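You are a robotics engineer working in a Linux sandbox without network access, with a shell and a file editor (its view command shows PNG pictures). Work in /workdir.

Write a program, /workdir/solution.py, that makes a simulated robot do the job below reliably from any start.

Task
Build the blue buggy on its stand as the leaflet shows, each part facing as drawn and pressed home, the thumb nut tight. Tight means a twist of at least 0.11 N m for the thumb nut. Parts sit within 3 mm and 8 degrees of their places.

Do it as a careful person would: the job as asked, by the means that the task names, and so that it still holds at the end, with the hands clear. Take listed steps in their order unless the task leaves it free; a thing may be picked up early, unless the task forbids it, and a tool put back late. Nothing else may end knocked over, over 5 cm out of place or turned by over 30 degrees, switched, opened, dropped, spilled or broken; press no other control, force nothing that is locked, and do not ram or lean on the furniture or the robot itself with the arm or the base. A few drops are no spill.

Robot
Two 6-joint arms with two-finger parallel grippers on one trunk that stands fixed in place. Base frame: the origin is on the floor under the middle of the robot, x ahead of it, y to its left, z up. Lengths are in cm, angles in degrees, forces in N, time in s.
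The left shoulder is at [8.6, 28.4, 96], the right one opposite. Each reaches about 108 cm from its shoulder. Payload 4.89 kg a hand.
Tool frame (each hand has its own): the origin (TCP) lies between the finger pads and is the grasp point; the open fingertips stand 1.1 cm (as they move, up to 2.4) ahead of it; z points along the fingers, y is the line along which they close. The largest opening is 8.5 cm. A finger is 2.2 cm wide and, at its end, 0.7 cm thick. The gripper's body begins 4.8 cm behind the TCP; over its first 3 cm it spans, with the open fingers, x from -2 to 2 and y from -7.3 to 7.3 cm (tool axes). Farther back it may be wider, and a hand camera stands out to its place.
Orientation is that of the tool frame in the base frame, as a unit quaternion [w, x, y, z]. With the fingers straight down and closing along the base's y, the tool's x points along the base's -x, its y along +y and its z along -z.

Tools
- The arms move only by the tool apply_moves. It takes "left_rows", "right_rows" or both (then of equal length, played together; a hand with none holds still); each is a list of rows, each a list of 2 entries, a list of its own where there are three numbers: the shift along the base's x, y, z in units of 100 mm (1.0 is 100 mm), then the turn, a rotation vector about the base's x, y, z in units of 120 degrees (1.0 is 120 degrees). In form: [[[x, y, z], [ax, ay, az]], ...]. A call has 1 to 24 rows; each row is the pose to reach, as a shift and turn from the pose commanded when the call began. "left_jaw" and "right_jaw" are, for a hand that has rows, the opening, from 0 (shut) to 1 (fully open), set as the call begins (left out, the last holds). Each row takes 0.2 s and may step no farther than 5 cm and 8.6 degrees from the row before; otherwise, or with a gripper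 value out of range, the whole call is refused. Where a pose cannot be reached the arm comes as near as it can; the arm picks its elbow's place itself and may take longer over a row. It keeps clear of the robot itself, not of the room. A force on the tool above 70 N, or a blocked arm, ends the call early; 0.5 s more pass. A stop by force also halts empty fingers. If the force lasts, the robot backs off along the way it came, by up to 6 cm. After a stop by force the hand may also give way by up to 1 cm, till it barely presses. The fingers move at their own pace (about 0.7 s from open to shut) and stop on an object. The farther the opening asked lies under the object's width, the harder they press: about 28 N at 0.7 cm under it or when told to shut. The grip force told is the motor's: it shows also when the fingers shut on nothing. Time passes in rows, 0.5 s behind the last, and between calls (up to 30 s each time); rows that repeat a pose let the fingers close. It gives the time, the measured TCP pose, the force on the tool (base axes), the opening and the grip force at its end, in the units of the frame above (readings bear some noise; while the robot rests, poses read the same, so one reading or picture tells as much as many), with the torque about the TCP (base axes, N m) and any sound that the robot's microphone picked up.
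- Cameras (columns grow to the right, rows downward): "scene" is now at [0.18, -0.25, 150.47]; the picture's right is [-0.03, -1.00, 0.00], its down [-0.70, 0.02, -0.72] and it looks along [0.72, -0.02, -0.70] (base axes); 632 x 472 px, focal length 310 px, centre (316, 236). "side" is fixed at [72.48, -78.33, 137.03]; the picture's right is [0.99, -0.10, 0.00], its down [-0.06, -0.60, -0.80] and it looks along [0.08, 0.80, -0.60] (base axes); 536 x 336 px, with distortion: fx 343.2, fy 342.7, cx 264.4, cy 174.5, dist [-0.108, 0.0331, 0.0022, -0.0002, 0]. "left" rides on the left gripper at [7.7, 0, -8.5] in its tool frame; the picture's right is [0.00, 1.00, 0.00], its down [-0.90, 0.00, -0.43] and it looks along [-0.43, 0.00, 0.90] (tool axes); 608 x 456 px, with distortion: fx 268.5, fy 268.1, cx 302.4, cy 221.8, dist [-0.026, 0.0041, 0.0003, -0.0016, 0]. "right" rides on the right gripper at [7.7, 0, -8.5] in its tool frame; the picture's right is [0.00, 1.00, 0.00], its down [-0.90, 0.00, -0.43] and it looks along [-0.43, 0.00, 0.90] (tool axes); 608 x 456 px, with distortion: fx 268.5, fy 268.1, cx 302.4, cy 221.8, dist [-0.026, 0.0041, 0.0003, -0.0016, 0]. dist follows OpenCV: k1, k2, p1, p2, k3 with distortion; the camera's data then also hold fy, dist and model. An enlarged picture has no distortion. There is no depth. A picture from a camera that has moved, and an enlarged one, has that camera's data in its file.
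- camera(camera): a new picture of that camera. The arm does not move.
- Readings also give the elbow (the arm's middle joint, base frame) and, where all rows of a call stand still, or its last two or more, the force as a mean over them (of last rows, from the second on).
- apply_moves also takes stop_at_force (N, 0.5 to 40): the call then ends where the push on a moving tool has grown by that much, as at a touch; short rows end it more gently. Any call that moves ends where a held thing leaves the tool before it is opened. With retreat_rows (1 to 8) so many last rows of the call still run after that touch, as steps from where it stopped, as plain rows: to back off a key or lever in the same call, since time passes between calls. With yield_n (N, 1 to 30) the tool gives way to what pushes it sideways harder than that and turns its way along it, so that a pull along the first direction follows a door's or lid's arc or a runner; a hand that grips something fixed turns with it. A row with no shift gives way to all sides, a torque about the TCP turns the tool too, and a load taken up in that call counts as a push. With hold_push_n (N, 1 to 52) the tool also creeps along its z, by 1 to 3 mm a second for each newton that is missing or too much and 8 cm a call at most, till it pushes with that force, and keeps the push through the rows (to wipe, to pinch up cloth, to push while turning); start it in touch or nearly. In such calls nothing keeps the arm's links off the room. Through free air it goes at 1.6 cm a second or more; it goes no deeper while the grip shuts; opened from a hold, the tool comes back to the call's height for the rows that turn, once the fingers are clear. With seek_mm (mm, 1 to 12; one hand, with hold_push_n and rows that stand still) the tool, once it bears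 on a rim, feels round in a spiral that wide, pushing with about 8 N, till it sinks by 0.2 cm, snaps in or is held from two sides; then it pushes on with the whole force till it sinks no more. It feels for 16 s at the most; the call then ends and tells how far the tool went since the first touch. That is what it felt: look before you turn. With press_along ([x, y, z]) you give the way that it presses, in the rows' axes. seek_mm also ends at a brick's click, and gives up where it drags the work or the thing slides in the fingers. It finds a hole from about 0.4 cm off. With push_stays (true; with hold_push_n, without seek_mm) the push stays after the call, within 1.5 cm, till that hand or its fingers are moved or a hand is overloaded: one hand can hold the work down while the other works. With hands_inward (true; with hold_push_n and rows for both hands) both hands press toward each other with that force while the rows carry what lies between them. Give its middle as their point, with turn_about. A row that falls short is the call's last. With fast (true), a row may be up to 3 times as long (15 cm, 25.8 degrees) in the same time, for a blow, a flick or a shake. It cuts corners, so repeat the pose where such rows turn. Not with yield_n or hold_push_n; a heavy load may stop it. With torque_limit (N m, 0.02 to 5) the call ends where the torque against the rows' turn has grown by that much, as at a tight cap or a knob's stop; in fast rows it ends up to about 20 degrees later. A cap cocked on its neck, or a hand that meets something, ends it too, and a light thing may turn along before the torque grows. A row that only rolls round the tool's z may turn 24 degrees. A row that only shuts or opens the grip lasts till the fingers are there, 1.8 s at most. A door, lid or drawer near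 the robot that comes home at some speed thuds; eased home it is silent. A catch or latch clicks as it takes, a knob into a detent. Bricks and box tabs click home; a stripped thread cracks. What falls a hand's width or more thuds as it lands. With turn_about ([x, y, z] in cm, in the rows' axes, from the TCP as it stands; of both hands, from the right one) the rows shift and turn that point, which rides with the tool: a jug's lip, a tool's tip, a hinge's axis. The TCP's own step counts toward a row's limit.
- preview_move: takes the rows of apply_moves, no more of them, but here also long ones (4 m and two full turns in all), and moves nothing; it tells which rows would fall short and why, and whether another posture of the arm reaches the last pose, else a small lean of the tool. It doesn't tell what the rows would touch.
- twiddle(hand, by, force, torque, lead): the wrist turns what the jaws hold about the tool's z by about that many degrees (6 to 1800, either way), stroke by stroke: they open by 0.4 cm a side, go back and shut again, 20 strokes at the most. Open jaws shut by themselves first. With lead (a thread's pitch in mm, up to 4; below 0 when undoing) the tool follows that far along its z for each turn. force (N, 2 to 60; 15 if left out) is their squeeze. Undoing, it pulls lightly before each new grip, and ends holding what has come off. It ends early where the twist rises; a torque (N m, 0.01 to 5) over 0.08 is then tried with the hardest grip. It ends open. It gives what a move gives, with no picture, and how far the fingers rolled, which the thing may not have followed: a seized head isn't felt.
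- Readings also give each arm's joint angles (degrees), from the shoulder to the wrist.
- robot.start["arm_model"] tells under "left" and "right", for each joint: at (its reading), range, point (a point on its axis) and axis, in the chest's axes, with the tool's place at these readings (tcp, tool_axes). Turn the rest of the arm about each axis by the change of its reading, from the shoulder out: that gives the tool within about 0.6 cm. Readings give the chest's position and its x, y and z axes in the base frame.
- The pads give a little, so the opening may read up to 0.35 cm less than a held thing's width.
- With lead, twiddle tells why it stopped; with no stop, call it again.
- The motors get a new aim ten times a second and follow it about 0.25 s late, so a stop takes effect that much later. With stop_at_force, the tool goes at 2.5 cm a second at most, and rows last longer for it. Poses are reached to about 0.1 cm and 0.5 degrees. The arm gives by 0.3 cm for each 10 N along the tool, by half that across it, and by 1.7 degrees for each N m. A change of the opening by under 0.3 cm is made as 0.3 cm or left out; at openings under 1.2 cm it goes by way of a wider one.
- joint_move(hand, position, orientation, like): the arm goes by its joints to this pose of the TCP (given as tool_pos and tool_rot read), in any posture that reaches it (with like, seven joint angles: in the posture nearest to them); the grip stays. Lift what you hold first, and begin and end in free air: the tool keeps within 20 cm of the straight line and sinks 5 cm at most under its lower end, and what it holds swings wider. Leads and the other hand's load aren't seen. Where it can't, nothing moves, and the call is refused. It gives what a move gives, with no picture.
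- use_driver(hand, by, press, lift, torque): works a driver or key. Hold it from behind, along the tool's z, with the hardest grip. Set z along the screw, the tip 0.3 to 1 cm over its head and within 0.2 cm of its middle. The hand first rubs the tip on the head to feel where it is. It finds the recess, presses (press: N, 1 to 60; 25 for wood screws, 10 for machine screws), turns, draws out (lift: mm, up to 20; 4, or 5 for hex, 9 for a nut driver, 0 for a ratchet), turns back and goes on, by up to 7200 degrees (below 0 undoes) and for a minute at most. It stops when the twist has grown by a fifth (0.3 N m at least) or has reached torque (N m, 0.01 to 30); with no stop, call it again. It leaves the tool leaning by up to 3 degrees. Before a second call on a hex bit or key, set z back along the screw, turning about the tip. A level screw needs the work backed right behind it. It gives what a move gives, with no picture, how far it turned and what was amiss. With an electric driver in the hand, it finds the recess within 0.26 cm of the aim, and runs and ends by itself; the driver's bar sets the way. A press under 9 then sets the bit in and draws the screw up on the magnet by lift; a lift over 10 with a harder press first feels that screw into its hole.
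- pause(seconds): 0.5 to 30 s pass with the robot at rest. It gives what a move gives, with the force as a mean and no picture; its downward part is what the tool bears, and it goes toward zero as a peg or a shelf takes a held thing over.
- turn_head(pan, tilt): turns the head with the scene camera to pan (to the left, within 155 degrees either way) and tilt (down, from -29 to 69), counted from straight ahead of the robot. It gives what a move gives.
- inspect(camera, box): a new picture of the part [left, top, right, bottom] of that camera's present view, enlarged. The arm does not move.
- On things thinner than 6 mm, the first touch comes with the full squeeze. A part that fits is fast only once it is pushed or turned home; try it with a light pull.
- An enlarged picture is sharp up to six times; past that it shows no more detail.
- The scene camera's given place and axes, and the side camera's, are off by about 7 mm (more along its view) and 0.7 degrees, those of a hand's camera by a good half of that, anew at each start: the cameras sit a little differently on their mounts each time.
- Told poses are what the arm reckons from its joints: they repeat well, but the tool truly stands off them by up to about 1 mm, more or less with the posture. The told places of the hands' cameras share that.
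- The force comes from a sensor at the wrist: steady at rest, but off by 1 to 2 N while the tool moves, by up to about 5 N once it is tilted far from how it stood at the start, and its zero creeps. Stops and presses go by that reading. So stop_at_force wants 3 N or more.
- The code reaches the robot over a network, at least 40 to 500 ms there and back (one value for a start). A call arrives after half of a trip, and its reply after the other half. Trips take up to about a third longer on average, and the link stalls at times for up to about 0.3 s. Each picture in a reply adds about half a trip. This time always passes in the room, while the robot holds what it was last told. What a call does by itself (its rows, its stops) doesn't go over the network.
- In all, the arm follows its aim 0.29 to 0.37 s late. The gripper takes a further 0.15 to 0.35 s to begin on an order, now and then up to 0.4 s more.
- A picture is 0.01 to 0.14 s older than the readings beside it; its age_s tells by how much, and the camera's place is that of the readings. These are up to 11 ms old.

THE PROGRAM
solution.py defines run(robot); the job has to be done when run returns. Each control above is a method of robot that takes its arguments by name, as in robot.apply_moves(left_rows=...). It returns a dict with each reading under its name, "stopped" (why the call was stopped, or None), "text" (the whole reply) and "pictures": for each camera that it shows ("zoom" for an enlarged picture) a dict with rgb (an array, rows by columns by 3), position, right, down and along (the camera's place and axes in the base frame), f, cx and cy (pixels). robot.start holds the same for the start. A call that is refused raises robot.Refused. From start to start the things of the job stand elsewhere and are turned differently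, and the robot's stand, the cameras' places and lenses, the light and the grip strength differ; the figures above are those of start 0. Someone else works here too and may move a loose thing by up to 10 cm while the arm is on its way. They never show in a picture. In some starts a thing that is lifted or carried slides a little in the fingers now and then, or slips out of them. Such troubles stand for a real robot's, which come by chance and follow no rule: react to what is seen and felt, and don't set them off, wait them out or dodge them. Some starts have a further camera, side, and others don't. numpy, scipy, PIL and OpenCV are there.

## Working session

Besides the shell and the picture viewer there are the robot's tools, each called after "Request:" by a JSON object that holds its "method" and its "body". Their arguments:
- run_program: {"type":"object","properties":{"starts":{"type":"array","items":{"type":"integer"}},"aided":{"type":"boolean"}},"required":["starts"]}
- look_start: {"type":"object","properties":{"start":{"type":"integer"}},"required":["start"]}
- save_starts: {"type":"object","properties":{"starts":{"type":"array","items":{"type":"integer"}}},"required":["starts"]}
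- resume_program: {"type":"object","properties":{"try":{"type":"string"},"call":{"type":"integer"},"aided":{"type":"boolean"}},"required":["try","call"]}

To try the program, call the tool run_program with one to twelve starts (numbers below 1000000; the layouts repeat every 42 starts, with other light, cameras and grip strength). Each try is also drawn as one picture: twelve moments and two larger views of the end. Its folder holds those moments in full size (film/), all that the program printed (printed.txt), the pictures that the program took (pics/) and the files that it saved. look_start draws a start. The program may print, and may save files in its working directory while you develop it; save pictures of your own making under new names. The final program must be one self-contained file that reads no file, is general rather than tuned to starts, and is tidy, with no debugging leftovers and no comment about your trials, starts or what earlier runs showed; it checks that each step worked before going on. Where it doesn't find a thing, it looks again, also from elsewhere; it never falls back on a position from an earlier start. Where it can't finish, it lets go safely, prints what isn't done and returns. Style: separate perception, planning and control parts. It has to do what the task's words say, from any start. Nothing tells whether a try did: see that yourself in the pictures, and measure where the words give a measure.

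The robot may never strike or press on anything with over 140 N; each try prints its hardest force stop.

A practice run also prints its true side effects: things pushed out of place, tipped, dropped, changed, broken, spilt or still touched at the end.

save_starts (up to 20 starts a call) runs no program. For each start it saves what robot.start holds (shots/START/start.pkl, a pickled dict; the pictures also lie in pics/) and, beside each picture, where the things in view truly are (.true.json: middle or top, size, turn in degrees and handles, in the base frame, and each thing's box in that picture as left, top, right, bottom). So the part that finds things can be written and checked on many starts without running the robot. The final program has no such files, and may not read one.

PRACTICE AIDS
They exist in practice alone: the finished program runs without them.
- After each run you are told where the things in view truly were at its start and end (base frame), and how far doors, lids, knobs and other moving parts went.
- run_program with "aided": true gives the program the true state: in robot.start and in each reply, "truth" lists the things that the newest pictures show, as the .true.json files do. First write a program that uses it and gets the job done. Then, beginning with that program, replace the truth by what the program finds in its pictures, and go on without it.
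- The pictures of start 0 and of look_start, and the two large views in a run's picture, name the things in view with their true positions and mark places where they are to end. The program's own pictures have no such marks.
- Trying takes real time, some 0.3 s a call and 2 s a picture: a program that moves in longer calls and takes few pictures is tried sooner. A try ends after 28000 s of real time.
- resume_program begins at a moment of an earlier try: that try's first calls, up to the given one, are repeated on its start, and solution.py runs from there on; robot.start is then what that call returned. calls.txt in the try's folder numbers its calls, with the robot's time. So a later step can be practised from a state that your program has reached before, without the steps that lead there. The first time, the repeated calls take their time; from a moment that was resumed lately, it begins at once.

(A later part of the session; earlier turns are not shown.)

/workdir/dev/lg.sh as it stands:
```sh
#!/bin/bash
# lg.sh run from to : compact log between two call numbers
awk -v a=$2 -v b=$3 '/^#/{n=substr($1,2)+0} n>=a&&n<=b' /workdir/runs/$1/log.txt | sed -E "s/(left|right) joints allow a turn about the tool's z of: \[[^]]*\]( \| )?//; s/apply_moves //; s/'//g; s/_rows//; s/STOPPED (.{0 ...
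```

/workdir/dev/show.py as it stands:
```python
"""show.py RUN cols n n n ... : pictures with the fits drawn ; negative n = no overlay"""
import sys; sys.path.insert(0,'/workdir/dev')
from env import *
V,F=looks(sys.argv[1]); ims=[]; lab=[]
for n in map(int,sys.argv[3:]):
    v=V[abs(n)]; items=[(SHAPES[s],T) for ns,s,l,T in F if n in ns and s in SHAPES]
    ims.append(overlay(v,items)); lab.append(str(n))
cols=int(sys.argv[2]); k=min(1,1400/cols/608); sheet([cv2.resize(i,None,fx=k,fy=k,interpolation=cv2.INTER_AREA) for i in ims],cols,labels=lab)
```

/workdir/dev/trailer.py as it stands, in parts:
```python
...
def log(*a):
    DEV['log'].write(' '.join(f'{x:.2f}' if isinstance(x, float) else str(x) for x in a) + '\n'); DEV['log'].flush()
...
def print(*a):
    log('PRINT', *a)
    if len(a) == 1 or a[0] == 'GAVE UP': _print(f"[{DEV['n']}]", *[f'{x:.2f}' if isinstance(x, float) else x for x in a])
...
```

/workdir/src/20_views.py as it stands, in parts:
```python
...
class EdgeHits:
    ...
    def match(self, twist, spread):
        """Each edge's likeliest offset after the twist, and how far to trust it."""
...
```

```bash
cd /workdir; dev/lg.sh 020_start20 92 160 170 | grep -v '^#[0-9]* [0-9]' | head -90
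```

```text
#93 None inspect {camera: right, box: [250, 178, 353, 255]}  
#96 None inspect {camera: right, box: [250, 178, 353, 255]}  
   FIT find_near receiver [93, 96] e0.71 p0.61 n800 [ 67.07 -37.51  74.68] up [ 1.   -0.01 -0.01] [  -0.12    0.07   -0.16 -105.16  110.96  -82.92]
== locate right lamp
#98 None inspect {camera: right, box: [249, 178, 352, 255]}  
#101 None inspect {camera: right, box: [251, 177, 353, 254]}  
   FIT find_near lamp [98, 101] e0.59 p0.29 n519 [ 77.94 -13.71  74.62] up [-0.02 -0.98  0.18] [ -0.36  -0.49   0.13  50.16 -17.12   6.12]
#104 None inspect {camera: right, box: [250, 178, 353, 255]}  
   FIT find_near lamp [98, 101, 104] e0.57 p0.28 n866 [ 77.94 -13.72  74.61] up [ 0.02 -0.98  0.18] [ 0.01 -0.01 -0.01 -2.19  1.2  -0.74]
#106 None inspect {camera: right, box: [250, 178, 352, 255]}  
#109 None inspect {camera: right, box: [250, 178, 353, 255]}  
   FIT find_near lamp [106, 109] e0.56 p0.00 n40 [88.38 -1.32 75.87] up [-0.01 -0.43  0.9 ] [ -0.53  -1.69   0.8    7.95  26.23 -85.77]
#112 None inspect {camera: scene, box: [322, 183, 482, 303]}  
#113 None inspect {camera: scene, box: [186, 183, 345, 302]}  
#115 None inspect {camera: right, box: [250, 178, 353, 255]}  
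#118 None inspect {camera: right, box: [251, 177, 353, 254]}  
   FIT find_near lamp [115, 118] e0.70 p0.00 n26 [88.63 -0.23 75.97] up [-0.01  0.21 -0.98] [-3.4  -0.07  0.84 25.68 78.14 -1.16]
#120 None inspect {camera: right, box: [157, 110, 445, 326]}  
#122 None inspect {camera: right, box: [157, 110, 445, 326]}  
#124 None inspect {camera: right, box: [157, 110, 445, 326]}  
#126 None inspect {camera: right, box: [158, 110, 446, 326]}  
#129 None inspect {camera: left, box: [153, 104, 452, 328]}  
#131 None inspect {camera: left, box: [152, 104, 451, 328]}  
#133 None inspect {camera: left, box: [152, 103, 451, 328]}  
#135 None inspect {camera: left, box: [154, 103, 452, 327]}  
#137 None inspect {camera: left, box: [248, 172, 356, 253]}  
#139 None inspect {camera: left, box: [248, 172, 355, 253]}  
   FIT find_near lamp [137, 139] e0.32 p0.21 n524 [ 74.27 -10.6   81.32] up [-0.31  0.76 -0.57] [  -0.93   -2.34    1.23  -93.58 -145.55   30.46]
#142 None inspect {camera: left, box: [248, 173, 356, 254]}  
#146 None inspect {camera: left, box: [248, 172, 356, 253]}  
   FIT find_near lamp [142, 146] e0.59 p0.25 n70 [79.88 18.48 75.23] up [ 0.09 -0.46  0.89] [ 2.38  1.52 -0.6  -3.12 55.63 85.05]
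#149 None inspect {camera: left, box: [248, 172, 357, 253]}  
   FIT find_near lamp [142, 146, 149] e0.49 p0.19 n191 [79.27 18.84 75.49] up [ 0.76 -0.45  0.47] [ -0.3   -0.43  -0.03  55.57 -27.18 138.3 ]
#151 None inspect {camera: left, box: [247, 172, 355, 253]}  
#154 None inspect {camera: left, box: [248, 173, 356, 254]}  
   FIT find_near lamp [151, 154] e0.43 p0.23 n383 [78.66 20.35 75.99] up [ 0.94  0.26 -0.22] [ -0.12  -0.02  -1.1  -77.33  -1.44 -27.48]
PRINT Stopped: the right lamp isnt to be found.
PRINT Not done: right motor, left motor, motor clamp, thumb nut, right wheel, left wheel, controller, driver shield, battery pack, receiver, distance sensor, right lamp, 
```

```bash
cd /workdir; python3 dev/show.py 020_start20 3 98 101 104 -98 -101 -104; cp v.png v1.png; python3 dev/show.py 020_start22 3 463 661 664 573 706 724; cp v.png v2.png
```

```text
(no output)
```

View /workdir/v1.png

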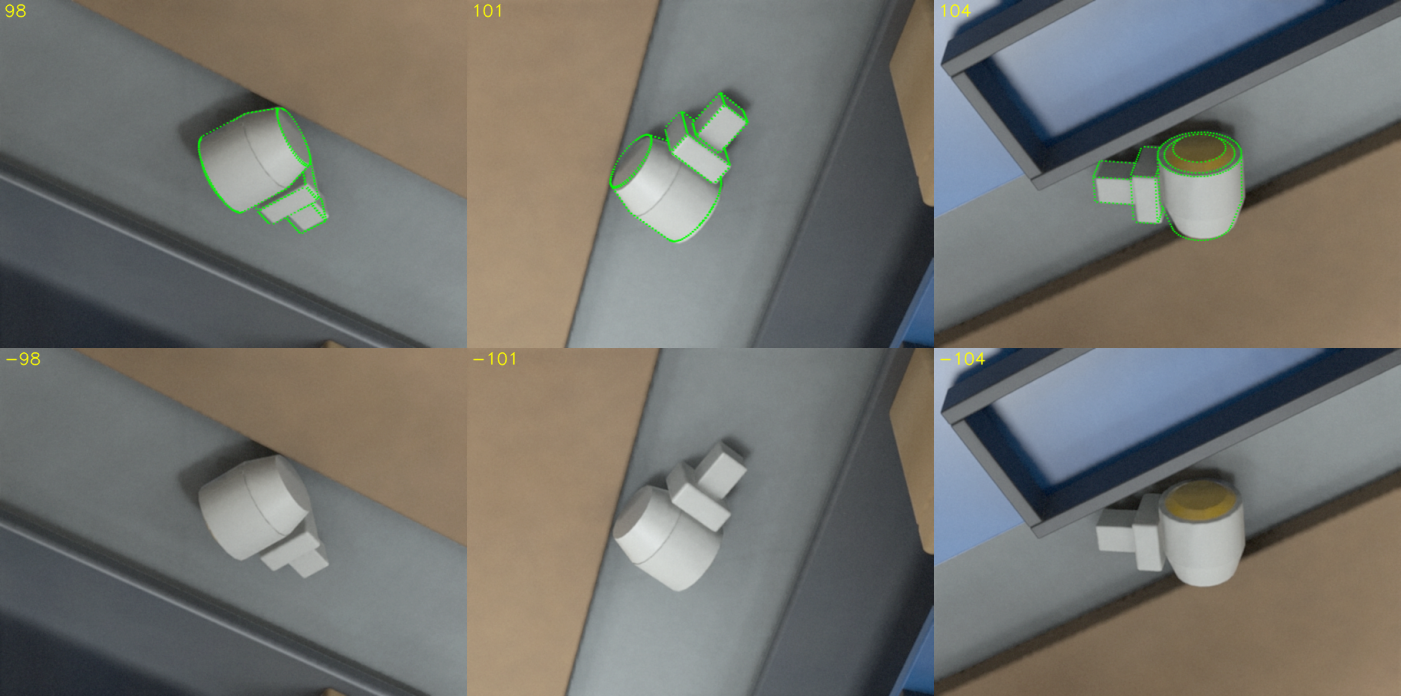

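View /workdir/v2.png

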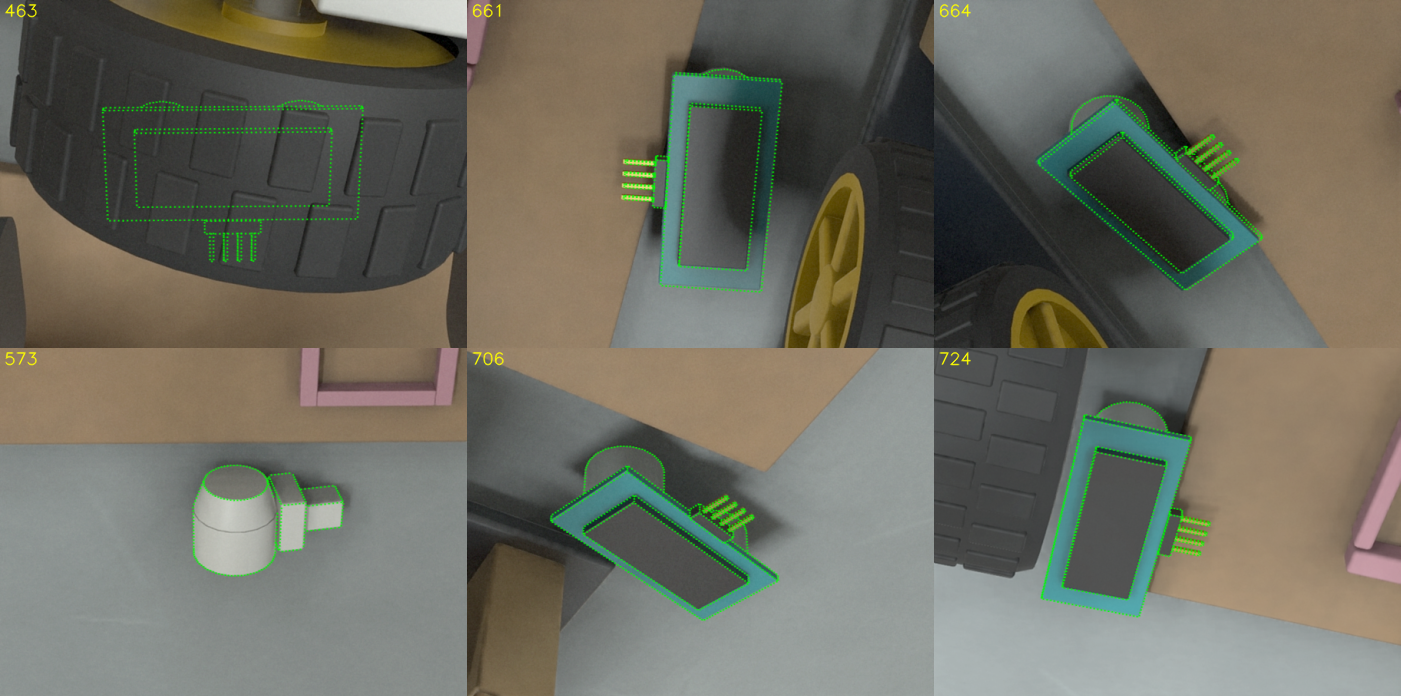

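```bash
cd /workdir; cat > dev/fs.py <<'E'
import re,glob,sys,numpy as np,collections
rows=collections.defaultdict(list)
for f in sorted(glob.glob('runs/01[6-9]_*/log.txt')+glob.glob('runs/02*_*/log.txt')):
    L=open(f).read().splitlines()
    for i,l in enumerate(L):
        m=re.match(r'\s+FIT (\S+) (\S+) \[([\d, ]+)\] e([\d.]+) p([\d.]+) n(\d+) (.*)',l)
        if m:
            rows[m[1]].append((f.split('/')[1],m[2],m[3],float(m[4]),float(m[5]),int(m[6]),m[7][:48],L[i+1][:60] if i+1<len(L) else ''))
k=sys.argv[1]; lim=float(sys.argv[2]); key={'e':lambda r:r[3],'s':lambda r:r[3]+r[4]}[sys.argv[3]]
R=sorted(rows[k],key=key); print(len(R))
for r in R:
    if key(r)<lim and r[5]>0: print(*r)
E
python3 dev/fs.py pick 0.62 e; python3 dev/fs.py find_near 1.08 s | cut -c1-110
```

```text
807
018_start3 receiver 469 0.0 0.0 400 [ 91.21 -37.55  74.73] up [ 1.   -0.01  0.01] [- PRINT receiver: it isn't where it was
016_start4 pack 447 0.01 0.0 195 [ 78.3  -20.26  76.02] up [0.01 0.   1.  ] [ 0.  PRINT battery pack: it isn't where it was
019_start14 shield 297 0.01 0.01 400 [ 68.68 -35.04  75.08] up [ 0. -0.  1.] [-0.   - PRINT driver shield: it isn't where it was
017_start2 pack 435 0.02 0.32 308 [ 82.93 -34.    74.9 ] up [ 1. -0. -0.] [ 0.   - PRINT battery pack: it isn't where it was
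018_start0 pack 428 0.03 0.0 360 [ 74.67 -13.58  75.59] up [ 1. -0.  0.] [-0.02   PRINT battery pack: it isn't where it was
018_start2 wheel 641 0.17 0.13 376 [89.55 19.85 77.37] up [-0.    0.02  1.  ] [ 0.0 PRINT left wheel: it isn't where it was
018_start2 wheel 255 0.19 0.16 400 [87.2  -3.63 81.65] up [-0.    0.51  0.86] [-0.0 PRINT right wheel: it isn't where it was
018_start2 lamp 919 0.2 0.01 149 [77.94 17.36 75.37] up [ 0.   -0.98  0.19] [0.09 PRINT left lamp: it isn't where it was
018_start3 wheel 294 0.2 0.19 400 [83.21  3.89 82.78] up [0.01 0.48 0.88] [-0.06 - PRINT left wheel: it isn't where it was
017_start2 wheel 275 0.21 0.06 400 [86.64 13.74 81.02] up [ 0.    0.48 -0.88] [-0.0 PRINT left wheel: it isn't where it was
018_start2 sensor 860 0.22 0.07 400 [87.55 23.72 75.42] up [ 1. -0.  0.] [ 0.01  0.0 PRINT distance sensor: it isn't where it was
018_start2 controller 681 0.23 0.21 400 [81.41 29.37 76.32] up [ 0. -0.  1.] [-0.11  0.0 PRINT controller: it isn't where it was
018_start7 sensor 586 0.36 0.22 389 [85.   10.08 75.31] up [ 1.   -0.   -0.01] [ 0.0 PRINT distance sensor: it isn't where it was
018_start2 wheel 274 0.52 0.65 391 [89.81 -6.98 76.11] up [ 0.    0.99 -0.15] [ 0.  #275 837.4 apply_moves {'right_rows': 2} -> [89.84, -7.29, 7
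018_start2 wheel 435 0.52 0.7 396 [90.77 -4.78 75.78] up [-0.07  0.98 -0.2 ] [-0.0 #436 1309.8 apply_moves {'right_rows': 2} -> [90.35, -5.23, 
018_start2 wheel 525 0.52 0.61 388 [90.52 -1.93 75.19] up [ 0.    1.   -0.01] [-0.  #526 1576.2 apply_moves {'right_rows': 2} -> [90.44, -2.71, 
018_start0 wheel 322 0.54 0.67 400 [85.52 10.97 75.87] up [0.06 0.99 0.14] [-0.     #323 877.1 apply_moves {'left_rows': 2} -> [85.95, 11.39, 79
018_start0 wheel 256 0.55 0.73 385 [85.4  15.41 77.4 ] up [-0. -0.  1.] [ 0.02 -0.  #257 690.3 apply_moves {'left_rows': 2} -> [85.4, 14.73, 80.
018_start2 wheel 357 0.55 0.69 393 [88.74 -6.4  76.02] up [-0.05  0.99 -0.13] [-0.0 #358 1080.3 apply_moves {'right_rows': 2} -> [88.36, -7.05, 
018_start5 wheel 296 0.55 0.6 400 [ 89.56 -10.74  75.76] up [-0.    1.   -0.02] [  #297 781.9 apply_moves {'right_rows': 2} -> [89.13, -11.5, 7
017_start5 wheel 460 0.57 0.75 393 [89.5  14.18 77.45] up [-0.  0.  1.] [ 0.01 -0.0 #461 930.1 apply_moves {'left_rows': 2} -> [89.42, 13.44, 80
017_start3 wheel 265 0.59 0.72 387 [84.66  9.91 77.42] up [-0.   -0.01 -1.  ] [-0.0 #266 693.2 apply_moves {'left_rows': 2} -> [84.62, 9.21, 80.
018_start11 wheel 223 0.59 0.83 381 [ 90.93 -10.51  77.4 ] up [ 0.34  0.01 -0.94] [- #224 635.0 apply_moves {'right_rows': 2} -> [89.64, -9.8, 80
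018_start11 wheel 639 0.59 0.6 400 [89.46 16.63 75.75] up [0.01 1.   0.01] [-0.04   #640 1656.0 apply_moves {'left_rows': 2} -> [88.87, 17.08, 7
018_start2 wheel 211 0.59 0.56 390 [ 90.98 -10.45  77.47] up [-0.34  0.01  0.94] [- #212 644.1 apply_moves {'right_rows': 2} -> [89.79, -9.62, 8
018_start3 wheel 243 0.59 0.74 382 [84.66  9.97 77.35] up [ 0. -0. -1.] [-0.04  0.0 #244 658.0 apply_moves {'left_rows': 2} -> [84.65, 9.22, 80.
018_start3 wheel 317 0.59 0.72 400 [86.86  5.54 75.88] up [-0.01  0.99 -0.16] [ 0.0 #318 874.7 apply_moves {'left_rows': 2} -> [86.95, 5.94, 79.
018_start11 wheel 279 0.6 0.69 373 [87.99 -5.29 75.73] up [ 0.  1. -0.] [-0.03  0.0 #280 782.5 apply_moves {'right_rows': 2} -> [87.51, -5.74, 7
018_start11 wheel 560 0.6 0.56 400 [89.52 16.53 75.74] up [0.   1.   0.01] [-0.02   #561 1477.9 apply_moves {'left_rows': 2} -> [89.14, 17.23, 7
018_start2 wheel 297 0.6 0.76 400 [ 78.17 -14.06  77.48] up [-0.   -0.01  1.  ] [  #298 901.9 apply_moves {'right_rows': 2} -> [78.93, -14.08, 
018_start2 wheel 458 0.6 0.74 400 [ 79.07 -12.71  77.47] up [-0.   -0.01 -1.  ] [  #459 1371.3 apply_moves {'right_rows': 2} -> [79.81, -12.54,
018_start11 wheel 400 0.61 0.54 400 [89.86 16.54 75.76] up [0.   1.   0.01] [-0.01   #401 1096.7 apply_moves {'left_rows': 2} -> [89.46, 17.2, 79
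018_start2 wheel 380 0.61 0.76 400 [ 79.09 -13.06  77.49] up [-0.   -0.01 -1.  ] [  #381 1144.0 apply_moves {'right_rows': 2} -> [79.79, -13.3, 
018_start2 wheel 548 0.61 0.76 400 [ 78.08 -13.69  77.47] up [ 0.   -0.01 -1.  ] [  #549 1638.0 apply_moves {'right_rows': 2} -> [78.76, -13.26,
018_start5 wheel 234 0.61 0.56 390 [ 91.1  -15.64  77.39] up [0.   0.01 1.  ] [-0.  #235 614.4 apply_moves {'right_rows': 2} -> [91.07, -14.89, 
018_start5 wheel 319 0.61 0.76 400 [ 84.01 -38.85  76.84] up [ 0.   -0.01 -1.  ] [  #320 836.1 apply_moves {'right_rows': 2} -> [84.41, -38.98, 
1078
017_start2 pack 437, 440 0.02 0.04 770 [ 83.04 -33.94  75.04] up [ 0.99 -0.14  0.07] [  #441 1148.5 apply_move
019_start14 shield 299, 302 0.16 0.02 797 [ 67.39 -37.    76.86] up [ 0.12 -0.99  0.08] [- #303 756.9 apply_mo
020_start16 lamp 100, 103 0.11 0.08 111 [89.9  -1.24 75.88] up [ 0.48 -0.32  0.81] [ -1. #104 226.8 apply_move
016_start4 pack 449, 452 0.22 0.0 519 [ 76.99 -18.79  78.99] up [ 0.51 -0.84 -0.18] [  #453 1044.8 apply_moves
017_start5 lamp 108, 111 0.11 0.13 495 [ 69.93 -22.73  77.16] up [ 0.69 -0.68  0.24] [  #112 232.7 apply_moves
018_start3 receiver 471, 474 0.23 0.02 399 [ 90.88 -35.02  74.07] up [-0.6  -0.77  0.2 ] [  #475 1225.7 apply_
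019_start12 lamp 104, 106 0.22 0.04 201 [89.58  5.4  75.09] up [0.87 0.16 0.47] [ -2.43  #107 211.5 apply_move
020_start23 receiver 89, 92 0.16 0.11 800 [ 88.62 -37.23  75.55] up [ 0.49 -0.83 -0.27] [- #93 204.6 apply_mov
018_start2 lamp 1010, 1012 0.3 0.0 397 [79.55 22.89 76.64] up [ 0.57 -0.37  0.74] [  1. #1013 2776.1 apply_mov
017_start7 receiver 92, 95 0.17 0.13 641 [ 88.72 -40.51  74.85] up [-0.48 -0.79 -0.38] [  #96 191.9 apply_move
018_start0 pack 430, 433 0.13 0.18 575 [ 75.43 -14.8   78.78] up [ 0.6  -0.74  0.31] [  #434 1120.2 apply_move
020_start16 receiver 90, 92 0.17 0.15 740 [ 88.38 -45.45  74.89] up [ 0.41  0.18 -0.89] [  #93 198.7 apply_mov
019_start12 receiver 91, 94 0.25 0.09 505 [ 91.36 -35.93  76.25] up [-0.54 -0.64 -0.55] [  #95 182.7 apply_mov
017_start3 receiver 92, 94 0.2 0.17 674 [ 89.21 -43.71  74.63] up [-0.56  0.72 -0.42] [  #95 182.0 apply_moves
020_start24 receiver 93, 96 0.22 0.15 625 [ 88.95 -37.5   75.36] up [ 0.5  -0.5  -0.71] [- #97 198.0 apply_mov
016_start4 pack 570, 573 0.31 0.07 397 [ 86.08 -17.64  80.05] up [-0.37  0.9  -0.21] [- #574 1247.7 apply_move
019_start4 receiver 90, 93 0.14 0.24 653 [ 59.57 -24.55  73.76] up [-0.86  0.01  0.51] [  #94 184.1 apply_move
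017_start2 receiver 506, 509 0.32 0.08 744 [ 75.31 -25.34  75.23] up [ 0.19 -0.98  0.03] [  #510 1297.2 apply_
020_start24 pack 362, 364 0.42 0.0 449 [83.78 -6.72 76.58] up [0.76 0.32 0.57] [   0.81 #365 924.5 apply_moves
017_start2 receiver 533, 536 0.22 0.22 625 [73.18 -1.37 76.29] up [ 0.59  0.76 -0.29] [  2. #537 1352.9 apply_
017_start3 receiver 96, 99 0.22 0.24 640 [ 99.   -43.48  75.44] up [ 0.36 -0.81  0.47] [  #100 189.8 apply_mov
018_start2 lamp 949, 952 0.4 0.1 400 [75.08  7.63 80.62] up [-0.01  0.88  0.48] [ 0.3 #953 2647.1 apply_moves 
020_start20 lamp 137, 139 0.32 0.21 524 [ 74.27 -10.6   81.32] up [-0.31  0.76 -0.57] [  #140 279.5 apply_move
020_start17 receiver 91, 93 0.3 0.25 800 [ 99.91 -27.97  75.44] up [ 0.59  0.22 -0.78] [  #94 204.2 apply_move
020_start20 lamp 106, 109 0.56 0.0 40 [88.38 -1.32 75.87] up [-0.01 -0.43  0.9 ] [ -0. #110 227.4 apply_moves 
018_start1 lamp 531, 535 0.43 0.14 286 [69.45 -2.74 80.62] up [0.37 0.06 0.93] [ -0.72  #536 1212.6 apply_move
020_start15 lamp 103, 106 0.56 0.03 320 [ 78.17 -36.37  75.86] up [-0.07  0.89  0.45] [  #107 237.9 apply_move
018_start5 wheel 278, 280, 283 0.29 0.36 1035 [86.73 -9.12 79.04] up [ 0.15 -0.01 -0.99] [   0 #284 753.0 appl
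018_start2 wheel 258, 261, 263 0.26 0.39 1055 [88.27 -5.76 79.38] up [0.43 0.26 0.86] [  0.99  #264 809.3 appl
018_start3 wheel 297, 300, 303 0.29 0.37 1200 [83.24  4.48 83.08] up [0.1  0.52 0.85] [-0.14   #304 843.0 appl
020_start20 lamp 151, 154 0.43 0.23 383 [78.66 20.35 75.99] up [ 0.94  0.26 -0.22] [ -0. PRINT Stopped: the ri
017_start2 pack 421, 424 0.29 0.38 730 [ 82.75 -35.02  76.03] up [0.27 0.14 0.95] [  -1 #425 1115.7 apply_move
017_start5 lamp 114, 117 0.28 0.39 400 [66.1  13.76 75.34] up [ 0.55 -0.45  0.7 ] [  0. #118 245.4 apply_moves
018_start11 wheel 619, 622, 625 0.21 0.47 925 [89.06 15.27 78.89] up [ 0.13 -0.03 -0.99] [   1 #626 1628.0 app
020_start20 lamp 142, 146, 149 0.49 0.19 191 [79.27 18.84 75.49] up [ 0.76 -0.45  0.47] [ -0. #150 298.9 apply
020_start20 lamp 115, 118 0.7 0.0 26 [88.63 -0.23 75.97] up [-0.01  0.21 -0.98] [-3.4 #119 243.2 apply_moves {
018_start11 wheel 709, 712, 715 0.34 0.37 772 [88.81 15.97 77.76] up [-0.03 -0.04  1.  ] [  1. #716 1853.9 app
018_start11 wheel 381, 384, 387 0.24 0.5 855 [89.38 16.12 76.61] up [0.12 0.85 0.51] [  1.75  #388 1069.0 appl
018_start5 wheel 278, 280 0.36 0.44 761 [86.46 -8.21 80.86] up [-0.53  0.78 -0.33] [ -1. #281 746.0 apply_move
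018_start11 wheel 458, 461, 464 0.28 0.55 865 [89.33 15.89 75.97] up [-0.22  0.94  0.26] [  1. #465 1244.6 app
018_start2 wheel 339, 341 0.29 0.54 368 [87.77  0.87 77.07] up [-0.65  0.76  0.05] [-0.8 #342 1039.6 apply_mov
018_start0 wheel 306, 309 0.36 0.48 505 [83.8   5.09 77.34] up [ 0.7  -0.59  0.4 ] [  -0 #310 846.5 apply_move
018_start2 wheel 420, 422 0.42 0.42 484 [87.77  1.18 77.59] up [ 0.2  -0.76 -0.62] [ -0. #423 1278.0 apply_mov
020_start20 lamp 142, 146 0.59 0.25 70 [79.88 18.48 75.23] up [ 0.09 -0.46  0.89] [ 2.3 #147 294.5 apply_moves
020_start20 lamp 98, 101, 104 0.57 0.28 866 [ 77.94 -13.72  74.61] up [ 0.02 -0.98  0.18] [  #105 216.8 apply_
018_start11 wheel 801, 804, 806 0.3 0.55 710 [89.38 10.12 77.02] up [-0.7  -0.59 -0.41] [ 0.0 #807 2079.7 appl
017_start5 wheel 497, 499 0.35 0.51 429 [87.78  5.64 77.16] up [ 0.43 -0.51  0.74] [  -0 #500 1019.6 apply_mov
018_start2 wheel 258, 261 0.43 0.43 800 [87.27 -3.82 81.57] up [0.07 0.53 0.84] [ 0.06 - #262 804.1 apply_move
018_start11 wheel 541, 543 0.29 0.58 432 [88.5  10.88 76.31] up [0.3  0.44 0.84] [  -0.05 #544 1440.2 apply_mo
018_start0 wheel 306, 309, 311 0.14 0.73 333 [82.22  3.79 76.23] up [-0.76 -0.63  0.15] [ -1. #312 851.3 apply
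018_start11 wheel 262, 265 0.25 0.62 441 [87.   -0.47 77.99] up [0.63 0.56 0.54] [ -1.71  #266 751.8 apply_mov
018_start11 wheel 801, 804 0.36 0.51 489 [89.35 10.12 77.01] up [-0.73 -0.58 -0.35] [  0. #805 2075.2 apply_mo
020_start20 lamp 98, 101 0.59 0.29 519 [ 77.94 -13.71  74.62] up [-0.02 -0.98  0.18] [  #102 207.9 apply_moves
018_start3 wheel 297, 300 0.33 0.55 724 [83.37  4.26 82.71] up [0.09 0.52 0.85] [ 0.11   #301 835.2 apply_move
018_start2 wheel 508, 510, 513 0.28 0.63 620 [89.08  4.59 76.83] up [-0.28 -0.74 -0.62] [ 0.0 #514 1548.0 appl
018_start11 wheel 458, 461 0.3 0.62 750 [87.47 14.39 81.13] up [-0.4   0.44 -0.81] [ -1. #462 1237.1 apply_mov
018_start11 wheel 619, 622 0.32 0.6 708 [87.16 13.68 82.25] up [-0.41  0.66  0.63] [ -1. #623 1620.7 apply_mov
018_start11 wheel 709, 712 0.35 0.57 726 [87.49 14.08 81.72] up [0.9  0.41 0.14] [ -1.59  #713 1846.5 apply_mo
017_start5 wheel 497, 499, 502 0.15 0.77 573 [88.18  4.8  76.2 ] up [ 0.7  -0.57  0.42] [  0. #503 1026.8 appl
018_start11 wheel 541, 543, 546 0.07 0.86 191 [89.42  8.33 76.37] up [ 0.13  0.84 -0.53] [  0. #547 1447.1 app
018_start2 wheel 508, 510 0.32 0.61 362 [89.07  3.92 76.78] up [ 0.86 -0.5  -0.12] [  -0 #511 1541.0 apply_mov
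018_start11 wheel 381, 384 0.39 0.56 743 [87.62 14.44 81.27] up [ 0.47  0.47 -0.75] [ -0. #385 1061.0 apply_mo
018_start7 wheel 390, 393 0.33 0.63 732 [82.34  6.85 79.32] up [-0.53  0.5  -0.68] [ -1. #394 1112.0 apply_mov
018_start5 sensor 1063, 1066 0.5 0.47 298 [75.24 -1.04 75.08] up [-0.37  0.1  -0.92] [ -0. #1067 2563.6 apply_
017_start6 receiver 435, 438 0.47 0.51 777 [ 68.96 -16.28  75.71] up [-0.21  0.04 -0.98] [  #439 1022.7 apply_
020_start24 receiver 438, 441, 445 0.59 0.39 1200 [ 75.78 -14.93  75.78] up [ 0.    0.02 -1.  ] [-    PICK rec
018_start2 wheel 249, 252 0.47 0.52 728 [87.21 -3.63 81.66] up [ 0.8   0.51 -0.33] [ -1.    MISFIT right wheel
017_start2 wheel 278, 280 0.36 0.65 727 [88.69 15.61 76.24] up [0.01 0.98 0.2 ] [   2.04 #281 784.1 apply_move
018_start11 wheel 262, 265, 268 0.27 0.74 426 [86.63  1.47 76.33] up [-0.68 -0.73 -0.01] [  -0 #269 759.5 appl
017_start2 wheel 269, 271 0.42 0.6 744 [86.64 13.81 81.02] up [ 0.06  0.46 -0.88] [ -1.    MISFIT left wheel [
020_start17 receiver 466, 469 0.78 0.24 783 [73.99 -8.19 75.24] up [ 1.   -0.   -0.02] [-0.0 #470 1173.2 apply
017_start7 lamp 957, 960 0.74 0.29 541 [64.69  4.11 74.88] up [1.   0.01 0.01] [-0.     #961 2037.2 apply_move
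017_start8 receiver 602, 605, 609 0.6 0.43 1200 [64.69  3.09 74.6 ] up [-1.   -0.03  0.  ] [ 0.0    PICK recei
018_start2 wheel 420, 422, 424 0.37 0.66 398 [88.94  2.88 76.03] up [0.61 0.71 0.35] [  1.17  #425 1283.3 appl
017_start5 lamp 64, 67, 70 0.37 0.67 776 [78.79 -9.02 76.04] up [0.98 0.02 0.21] [  0.15  #71 140.5 apply_move
017_start7 lamp 902, 905 0.66 0.39 505 [64.73  4.01 74.89] up [ 1.    0.01 -0.02] [-0.1    PICK right lamp lef
017_start7 lamp 930, 933 0.75 0.3 541 [64.65  4.06 74.86] up [1.   0.01 0.01] [-0.03 -    PICK right lamp left
018_start3 wheel 287, 290 0.44 0.61 678 [83.27  3.95 82.63] up [-0.05  0.49  0.87] [  -0    MISFIT left wheel 
020_start24 lamp 106, 109 0.55 0.5 537 [ 86.33 -21.    75.33] up [ 0.04 -0.98  0.2 ] [  == locate thumb nut
017_start8 receiver 671, 674, 678 0.6 0.46 1199 [64.69  3.03 74.61] up [-1.   -0.02 -0.01] [ 0.0    PICK recei
018_start8 receiver 411, 414 0.64 0.42 794 [ 75.15 -16.16  75.76] up [-0.01  0.02 -1.  ] [     PICK receiver r
018_start7 wheel 318, 321 0.35 0.72 448 [84.18  4.9  76.21] up [-0.15  0.33  0.93] [   0 #322 894.1 apply_move
017_start7 lamp 957, 960, 963 0.75 0.32 801 [64.69  4.12 74.87] up [1.   0.01 0.01] [-0.        PICK right lam
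017_start8 receiver 509, 512, 516 0.62 0.45 1200 [64.71  3.02 74.62] up [-1.    0.02 -0.04] [ 0.0    PICK rece
017_start8 receiver 532, 535, 540 0.62 0.45 1200 [64.74  3.12 74.68] up [-1.    0.01 -0.04] [ 0.0    PICK rece
017_start8 receiver 717, 720, 724 0.62 0.45 1200 [64.67  3.14 74.65] up [-1.    0.03 -0.01] [ 0.0    PICK rece
```

```bash
cd /workdir; grep -n "^class Pinch" -A12 src/10_kit.py; grep -n "LAMP = " -B3 -A14 src/10_kit.py; grep -n "SENSOR = " -A16 src/10_kit.py;  grep -n "RECEIVER = " -A16 src/10_kit.py; grep -n "PAINT_COLOURS = " -A18 src/*.py
```

```text
181:class Pinch:
182-    """Two faces for the pads, across one axis of a block; holds are tried at every step round it."""
183-    axis: int
184-    spans: tuple
185-    cost: float = 0.0
186-    step: float = 7.5
187-
188-
189-@dataclass
190-class Mark:
191-    """What alone tells a part from its half turn about z: an orange patch, or spokes, on one face."""
192-    spots: np.ndarray
193-    facing: np.ndarray
230-     Pinch(2, ((-2.5, -0.3), about(0, 0.8), about(0, 1.1)), 1),
231-     Pinch(0, ((-5.31, 1.09), about(0, 0.55), about(0, 0.8)), 3)],
232-    [Z, -Z, -Y], [(-1.7, 0, 0)])
233:CLAMP = Kind(
234-    Shape(clamp_solids()), 'white',
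235-    [Pinch(0, (about(0, 1), about(0, 1.1), about(0, 0.35))),
236-     Pinch(2, (about(0, 0.95), (1, 3.2), about(0, 0.395)), 3)],
237-    [Z], [(0, -2.6, 0), (0, 2.6, 0)], turns=(np.eye(3), turn(X, 180), turn(Y, 180), turn(Z, 180)))
238-NUT = Kind(
239-    Shape(nut_solids()), 'red',
240-    [Pinch(0, (about(0, 1.19), (0, 0), about(0, 0.45)), step=3)],
241-    [Z, -Z, Y, unit((0, 1, 1))], [], axle=Z)
242-WHEEL = Kind(
243-    Shape(wheel_solids(), 0.13), 'yellow',
244-    [Pinch(0, (about(0, 2.8), about(0, 0.75), (0, 0))),
245-     Pinch(1, (about(0, 1), about(0, 1.08), (1.2, 2.4)), 4)],
246-    [-Y, Y, Z], [(0, 0, 0)], axle=Y,
247-    mark=Mark(turn(Y, np.arange(0, 360, 5)) @ (1.25, -1.1, 0), -Y, spoked=True))
--
276-     Pinch(0, ((-1.19, 0.275), about(0, 1), about(0, 0.6)), 0.5),
277-     Pinch(2, ((0, 0), about(0, 0.38), (-1.9, 1.045)), 6)],
278-    [X, -X], [(0, 0, 0)])
279:LAMP = Kind(
280-    Shape(lamp_solids(), 0.08), 'white',
281-    [Pinch(0, ((-0.83, 0.9), about(0, 0.25), about(0, 0.25))),
282-     Pinch(1, ((-0.65, 0.3), about(0, 0.8), (0, 0)), 1),
283-     Pinch(2, ((-0.2, 0.3), (0, 0), (-2.05, 0.8)), 3)],
284-    [Y, -Y, -X, X], [(0.1, 0, 0)])
285-
286-CHASSIS = Shape(chassis_solids(), 0.12)
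287-STAND = Shape(stand_solids(), 0.4)
288-CARDS = {side: Shape(card_solids(sign), 0.3) for side, sign in SIDES.items()}
289-
290-
291-@dataclass(eq=False)
292-class Slot:
293-    """A place on the chassis, and the part for it.
273:SENSOR = Kind(
274-    Shape(sensor_solids(), 0.08), 'teal',
275-    [Pinch(1, (about(0, 0.08), about(0, 2.25), about(0, 1))),
276-     Pinch(0, ((-1.19, 0.275), about(0, 1), about(0, 0.6)), 0.5),
277-     Pinch(2, ((0, 0), about(0, 0.38), (-1.9, 1.045)), 6)],
278-    [X, -X], [(0, 0, 0)])
279-LAMP = Kind(
280-    Shape(lamp_solids(), 0.08), 'white',
281-    [Pinch(0, ((-0.83, 0.9), about(0, 0.25), about(0, 0.25))),
282-     Pinch(1, ((-0.65, 0.3), about(0, 0.8), (0, 0)), 1),
283-     Pinch(2, ((-0.2, 0.3), (0, 0), (-2.05, 0.8)), 3)],
284-    [Y, -Y, -X, X], [(0.1, 0, 0)])
285-
286-CHASSIS = Shape(chassis_solids(), 0.12)
287-STAND = Shape(stand_solids(), 0.4)
288-CARDS = {side: Shape(card_solids(sign), 0.3) for side, sign in SIDES.items()}
289-
267:RECEIVER = Kind(
268-    Shape(receiver_solids(), 0.08), 'black',
269-    [Pinch(0, (about(0, 0.69), about(0, 1.2), about(0, 0.67))),
270-     Pinch(1, (about(0, 0.6), about(0, 1.29), about(0, 0.67))),
271-     Pinch(2, ((0, 0), about(0, 0.63), (-1.6, 0.745)), 4)],
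272-    [X, -X, Y, -Y, -Z], [(0, 0, 0)], mark=Mark(grid((-0.25, 0, 0.25), (0.6, 0.72, 0.84), [0.75]), Z))
273-SENSOR = Kind(
274-    Shape(sensor_solids(), 0.08), 'teal',
275-    [Pinch(1, (about(0, 0.08), about(0, 2.25), about(0, 1))),
276-     Pinch(0, ((-1.19, 0.275), about(0, 1), about(0, 0.6)), 0.5),
277-     Pinch(2, ((0, 0), about(0, 0.38), (-1.9, 1.045)), 6)],
278-    [X, -X], [(0, 0, 0)])
279-LAMP = Kind(
280-    Shape(lamp_solids(), 0.08), 'white',
281-    [Pinch(0, ((-0.83, 0.9), about(0, 0.25), about(0, 0.25))),
282-     Pinch(1, ((-0.65, 0.3), about(0, 0.8), (0, 0)), 1),
283-     Pinch(2, ((-0.2, 0.3), (0, 0), (-2.05, 0.8)), 3)],
src/10_kit.py:8:PAINT_COLOURS = {
src/10_kit.py-9-    'table': (0, 0.0, -0.08, 0.012, 0.012, 0.2),
src/10_kit.py-10-    'card': (53, 0.153, -0.32, 0.017, 0.011, 0.3),
src/10_kit.py-11-    'pink': (20, 0.135, -0.3, 0.025, 0.018, 0.45),
src/10_kit.py-12-    'black': (0, 0.0, -1.2, 0.04, 0.03, 0.35),
src/10_kit.py-13-    'white': (48, 0.02, 0.36, 0.02, 0.013, 0.18),
src/10_kit.py-14-    'silver': (60, 0.03, -0.3, 0.3, 0.3, 3.0),
src/10_kit.py-15-    'red': (30, 0.47, -0.6, 0.11, 0.025, 0.38),
src/10_kit.py-16-    'orange': (49, 0.35, -0.45, 0.045, 0.018, 0.45),
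src/10_kit.py-17-    'yellow': (70, 0.34, -0.35, 0.05, 0.025, 0.45),
src/10_kit.py-18-    'gold': (62, 0.27, -0.6, 0.09, 0.03, 0.4),
src/10_kit.py-19-    'green': (166, 0.19, -0.65, 0.08, 0.028, 0.3),
src/10_kit.py-20-    'teal': (-149, 0.2, -0.45, 0.06, 0.018, 0.33),
src/10_kit.py-21-    'blue': (-114, 0.25, -0.4, 0.06, 0.025, 0.3),
src/10_kit.py-22-}
src/10_kit.py-23-PAINTS = list(PAINT_COLOURS)
src/10_kit.py-24-SIDES = {'right': -1, 'left': 1}
src/10_kit.py-25-BOTH = (-1, 1)
src/10_kit.py-26-STAND_HEIGHT = 4.7
```

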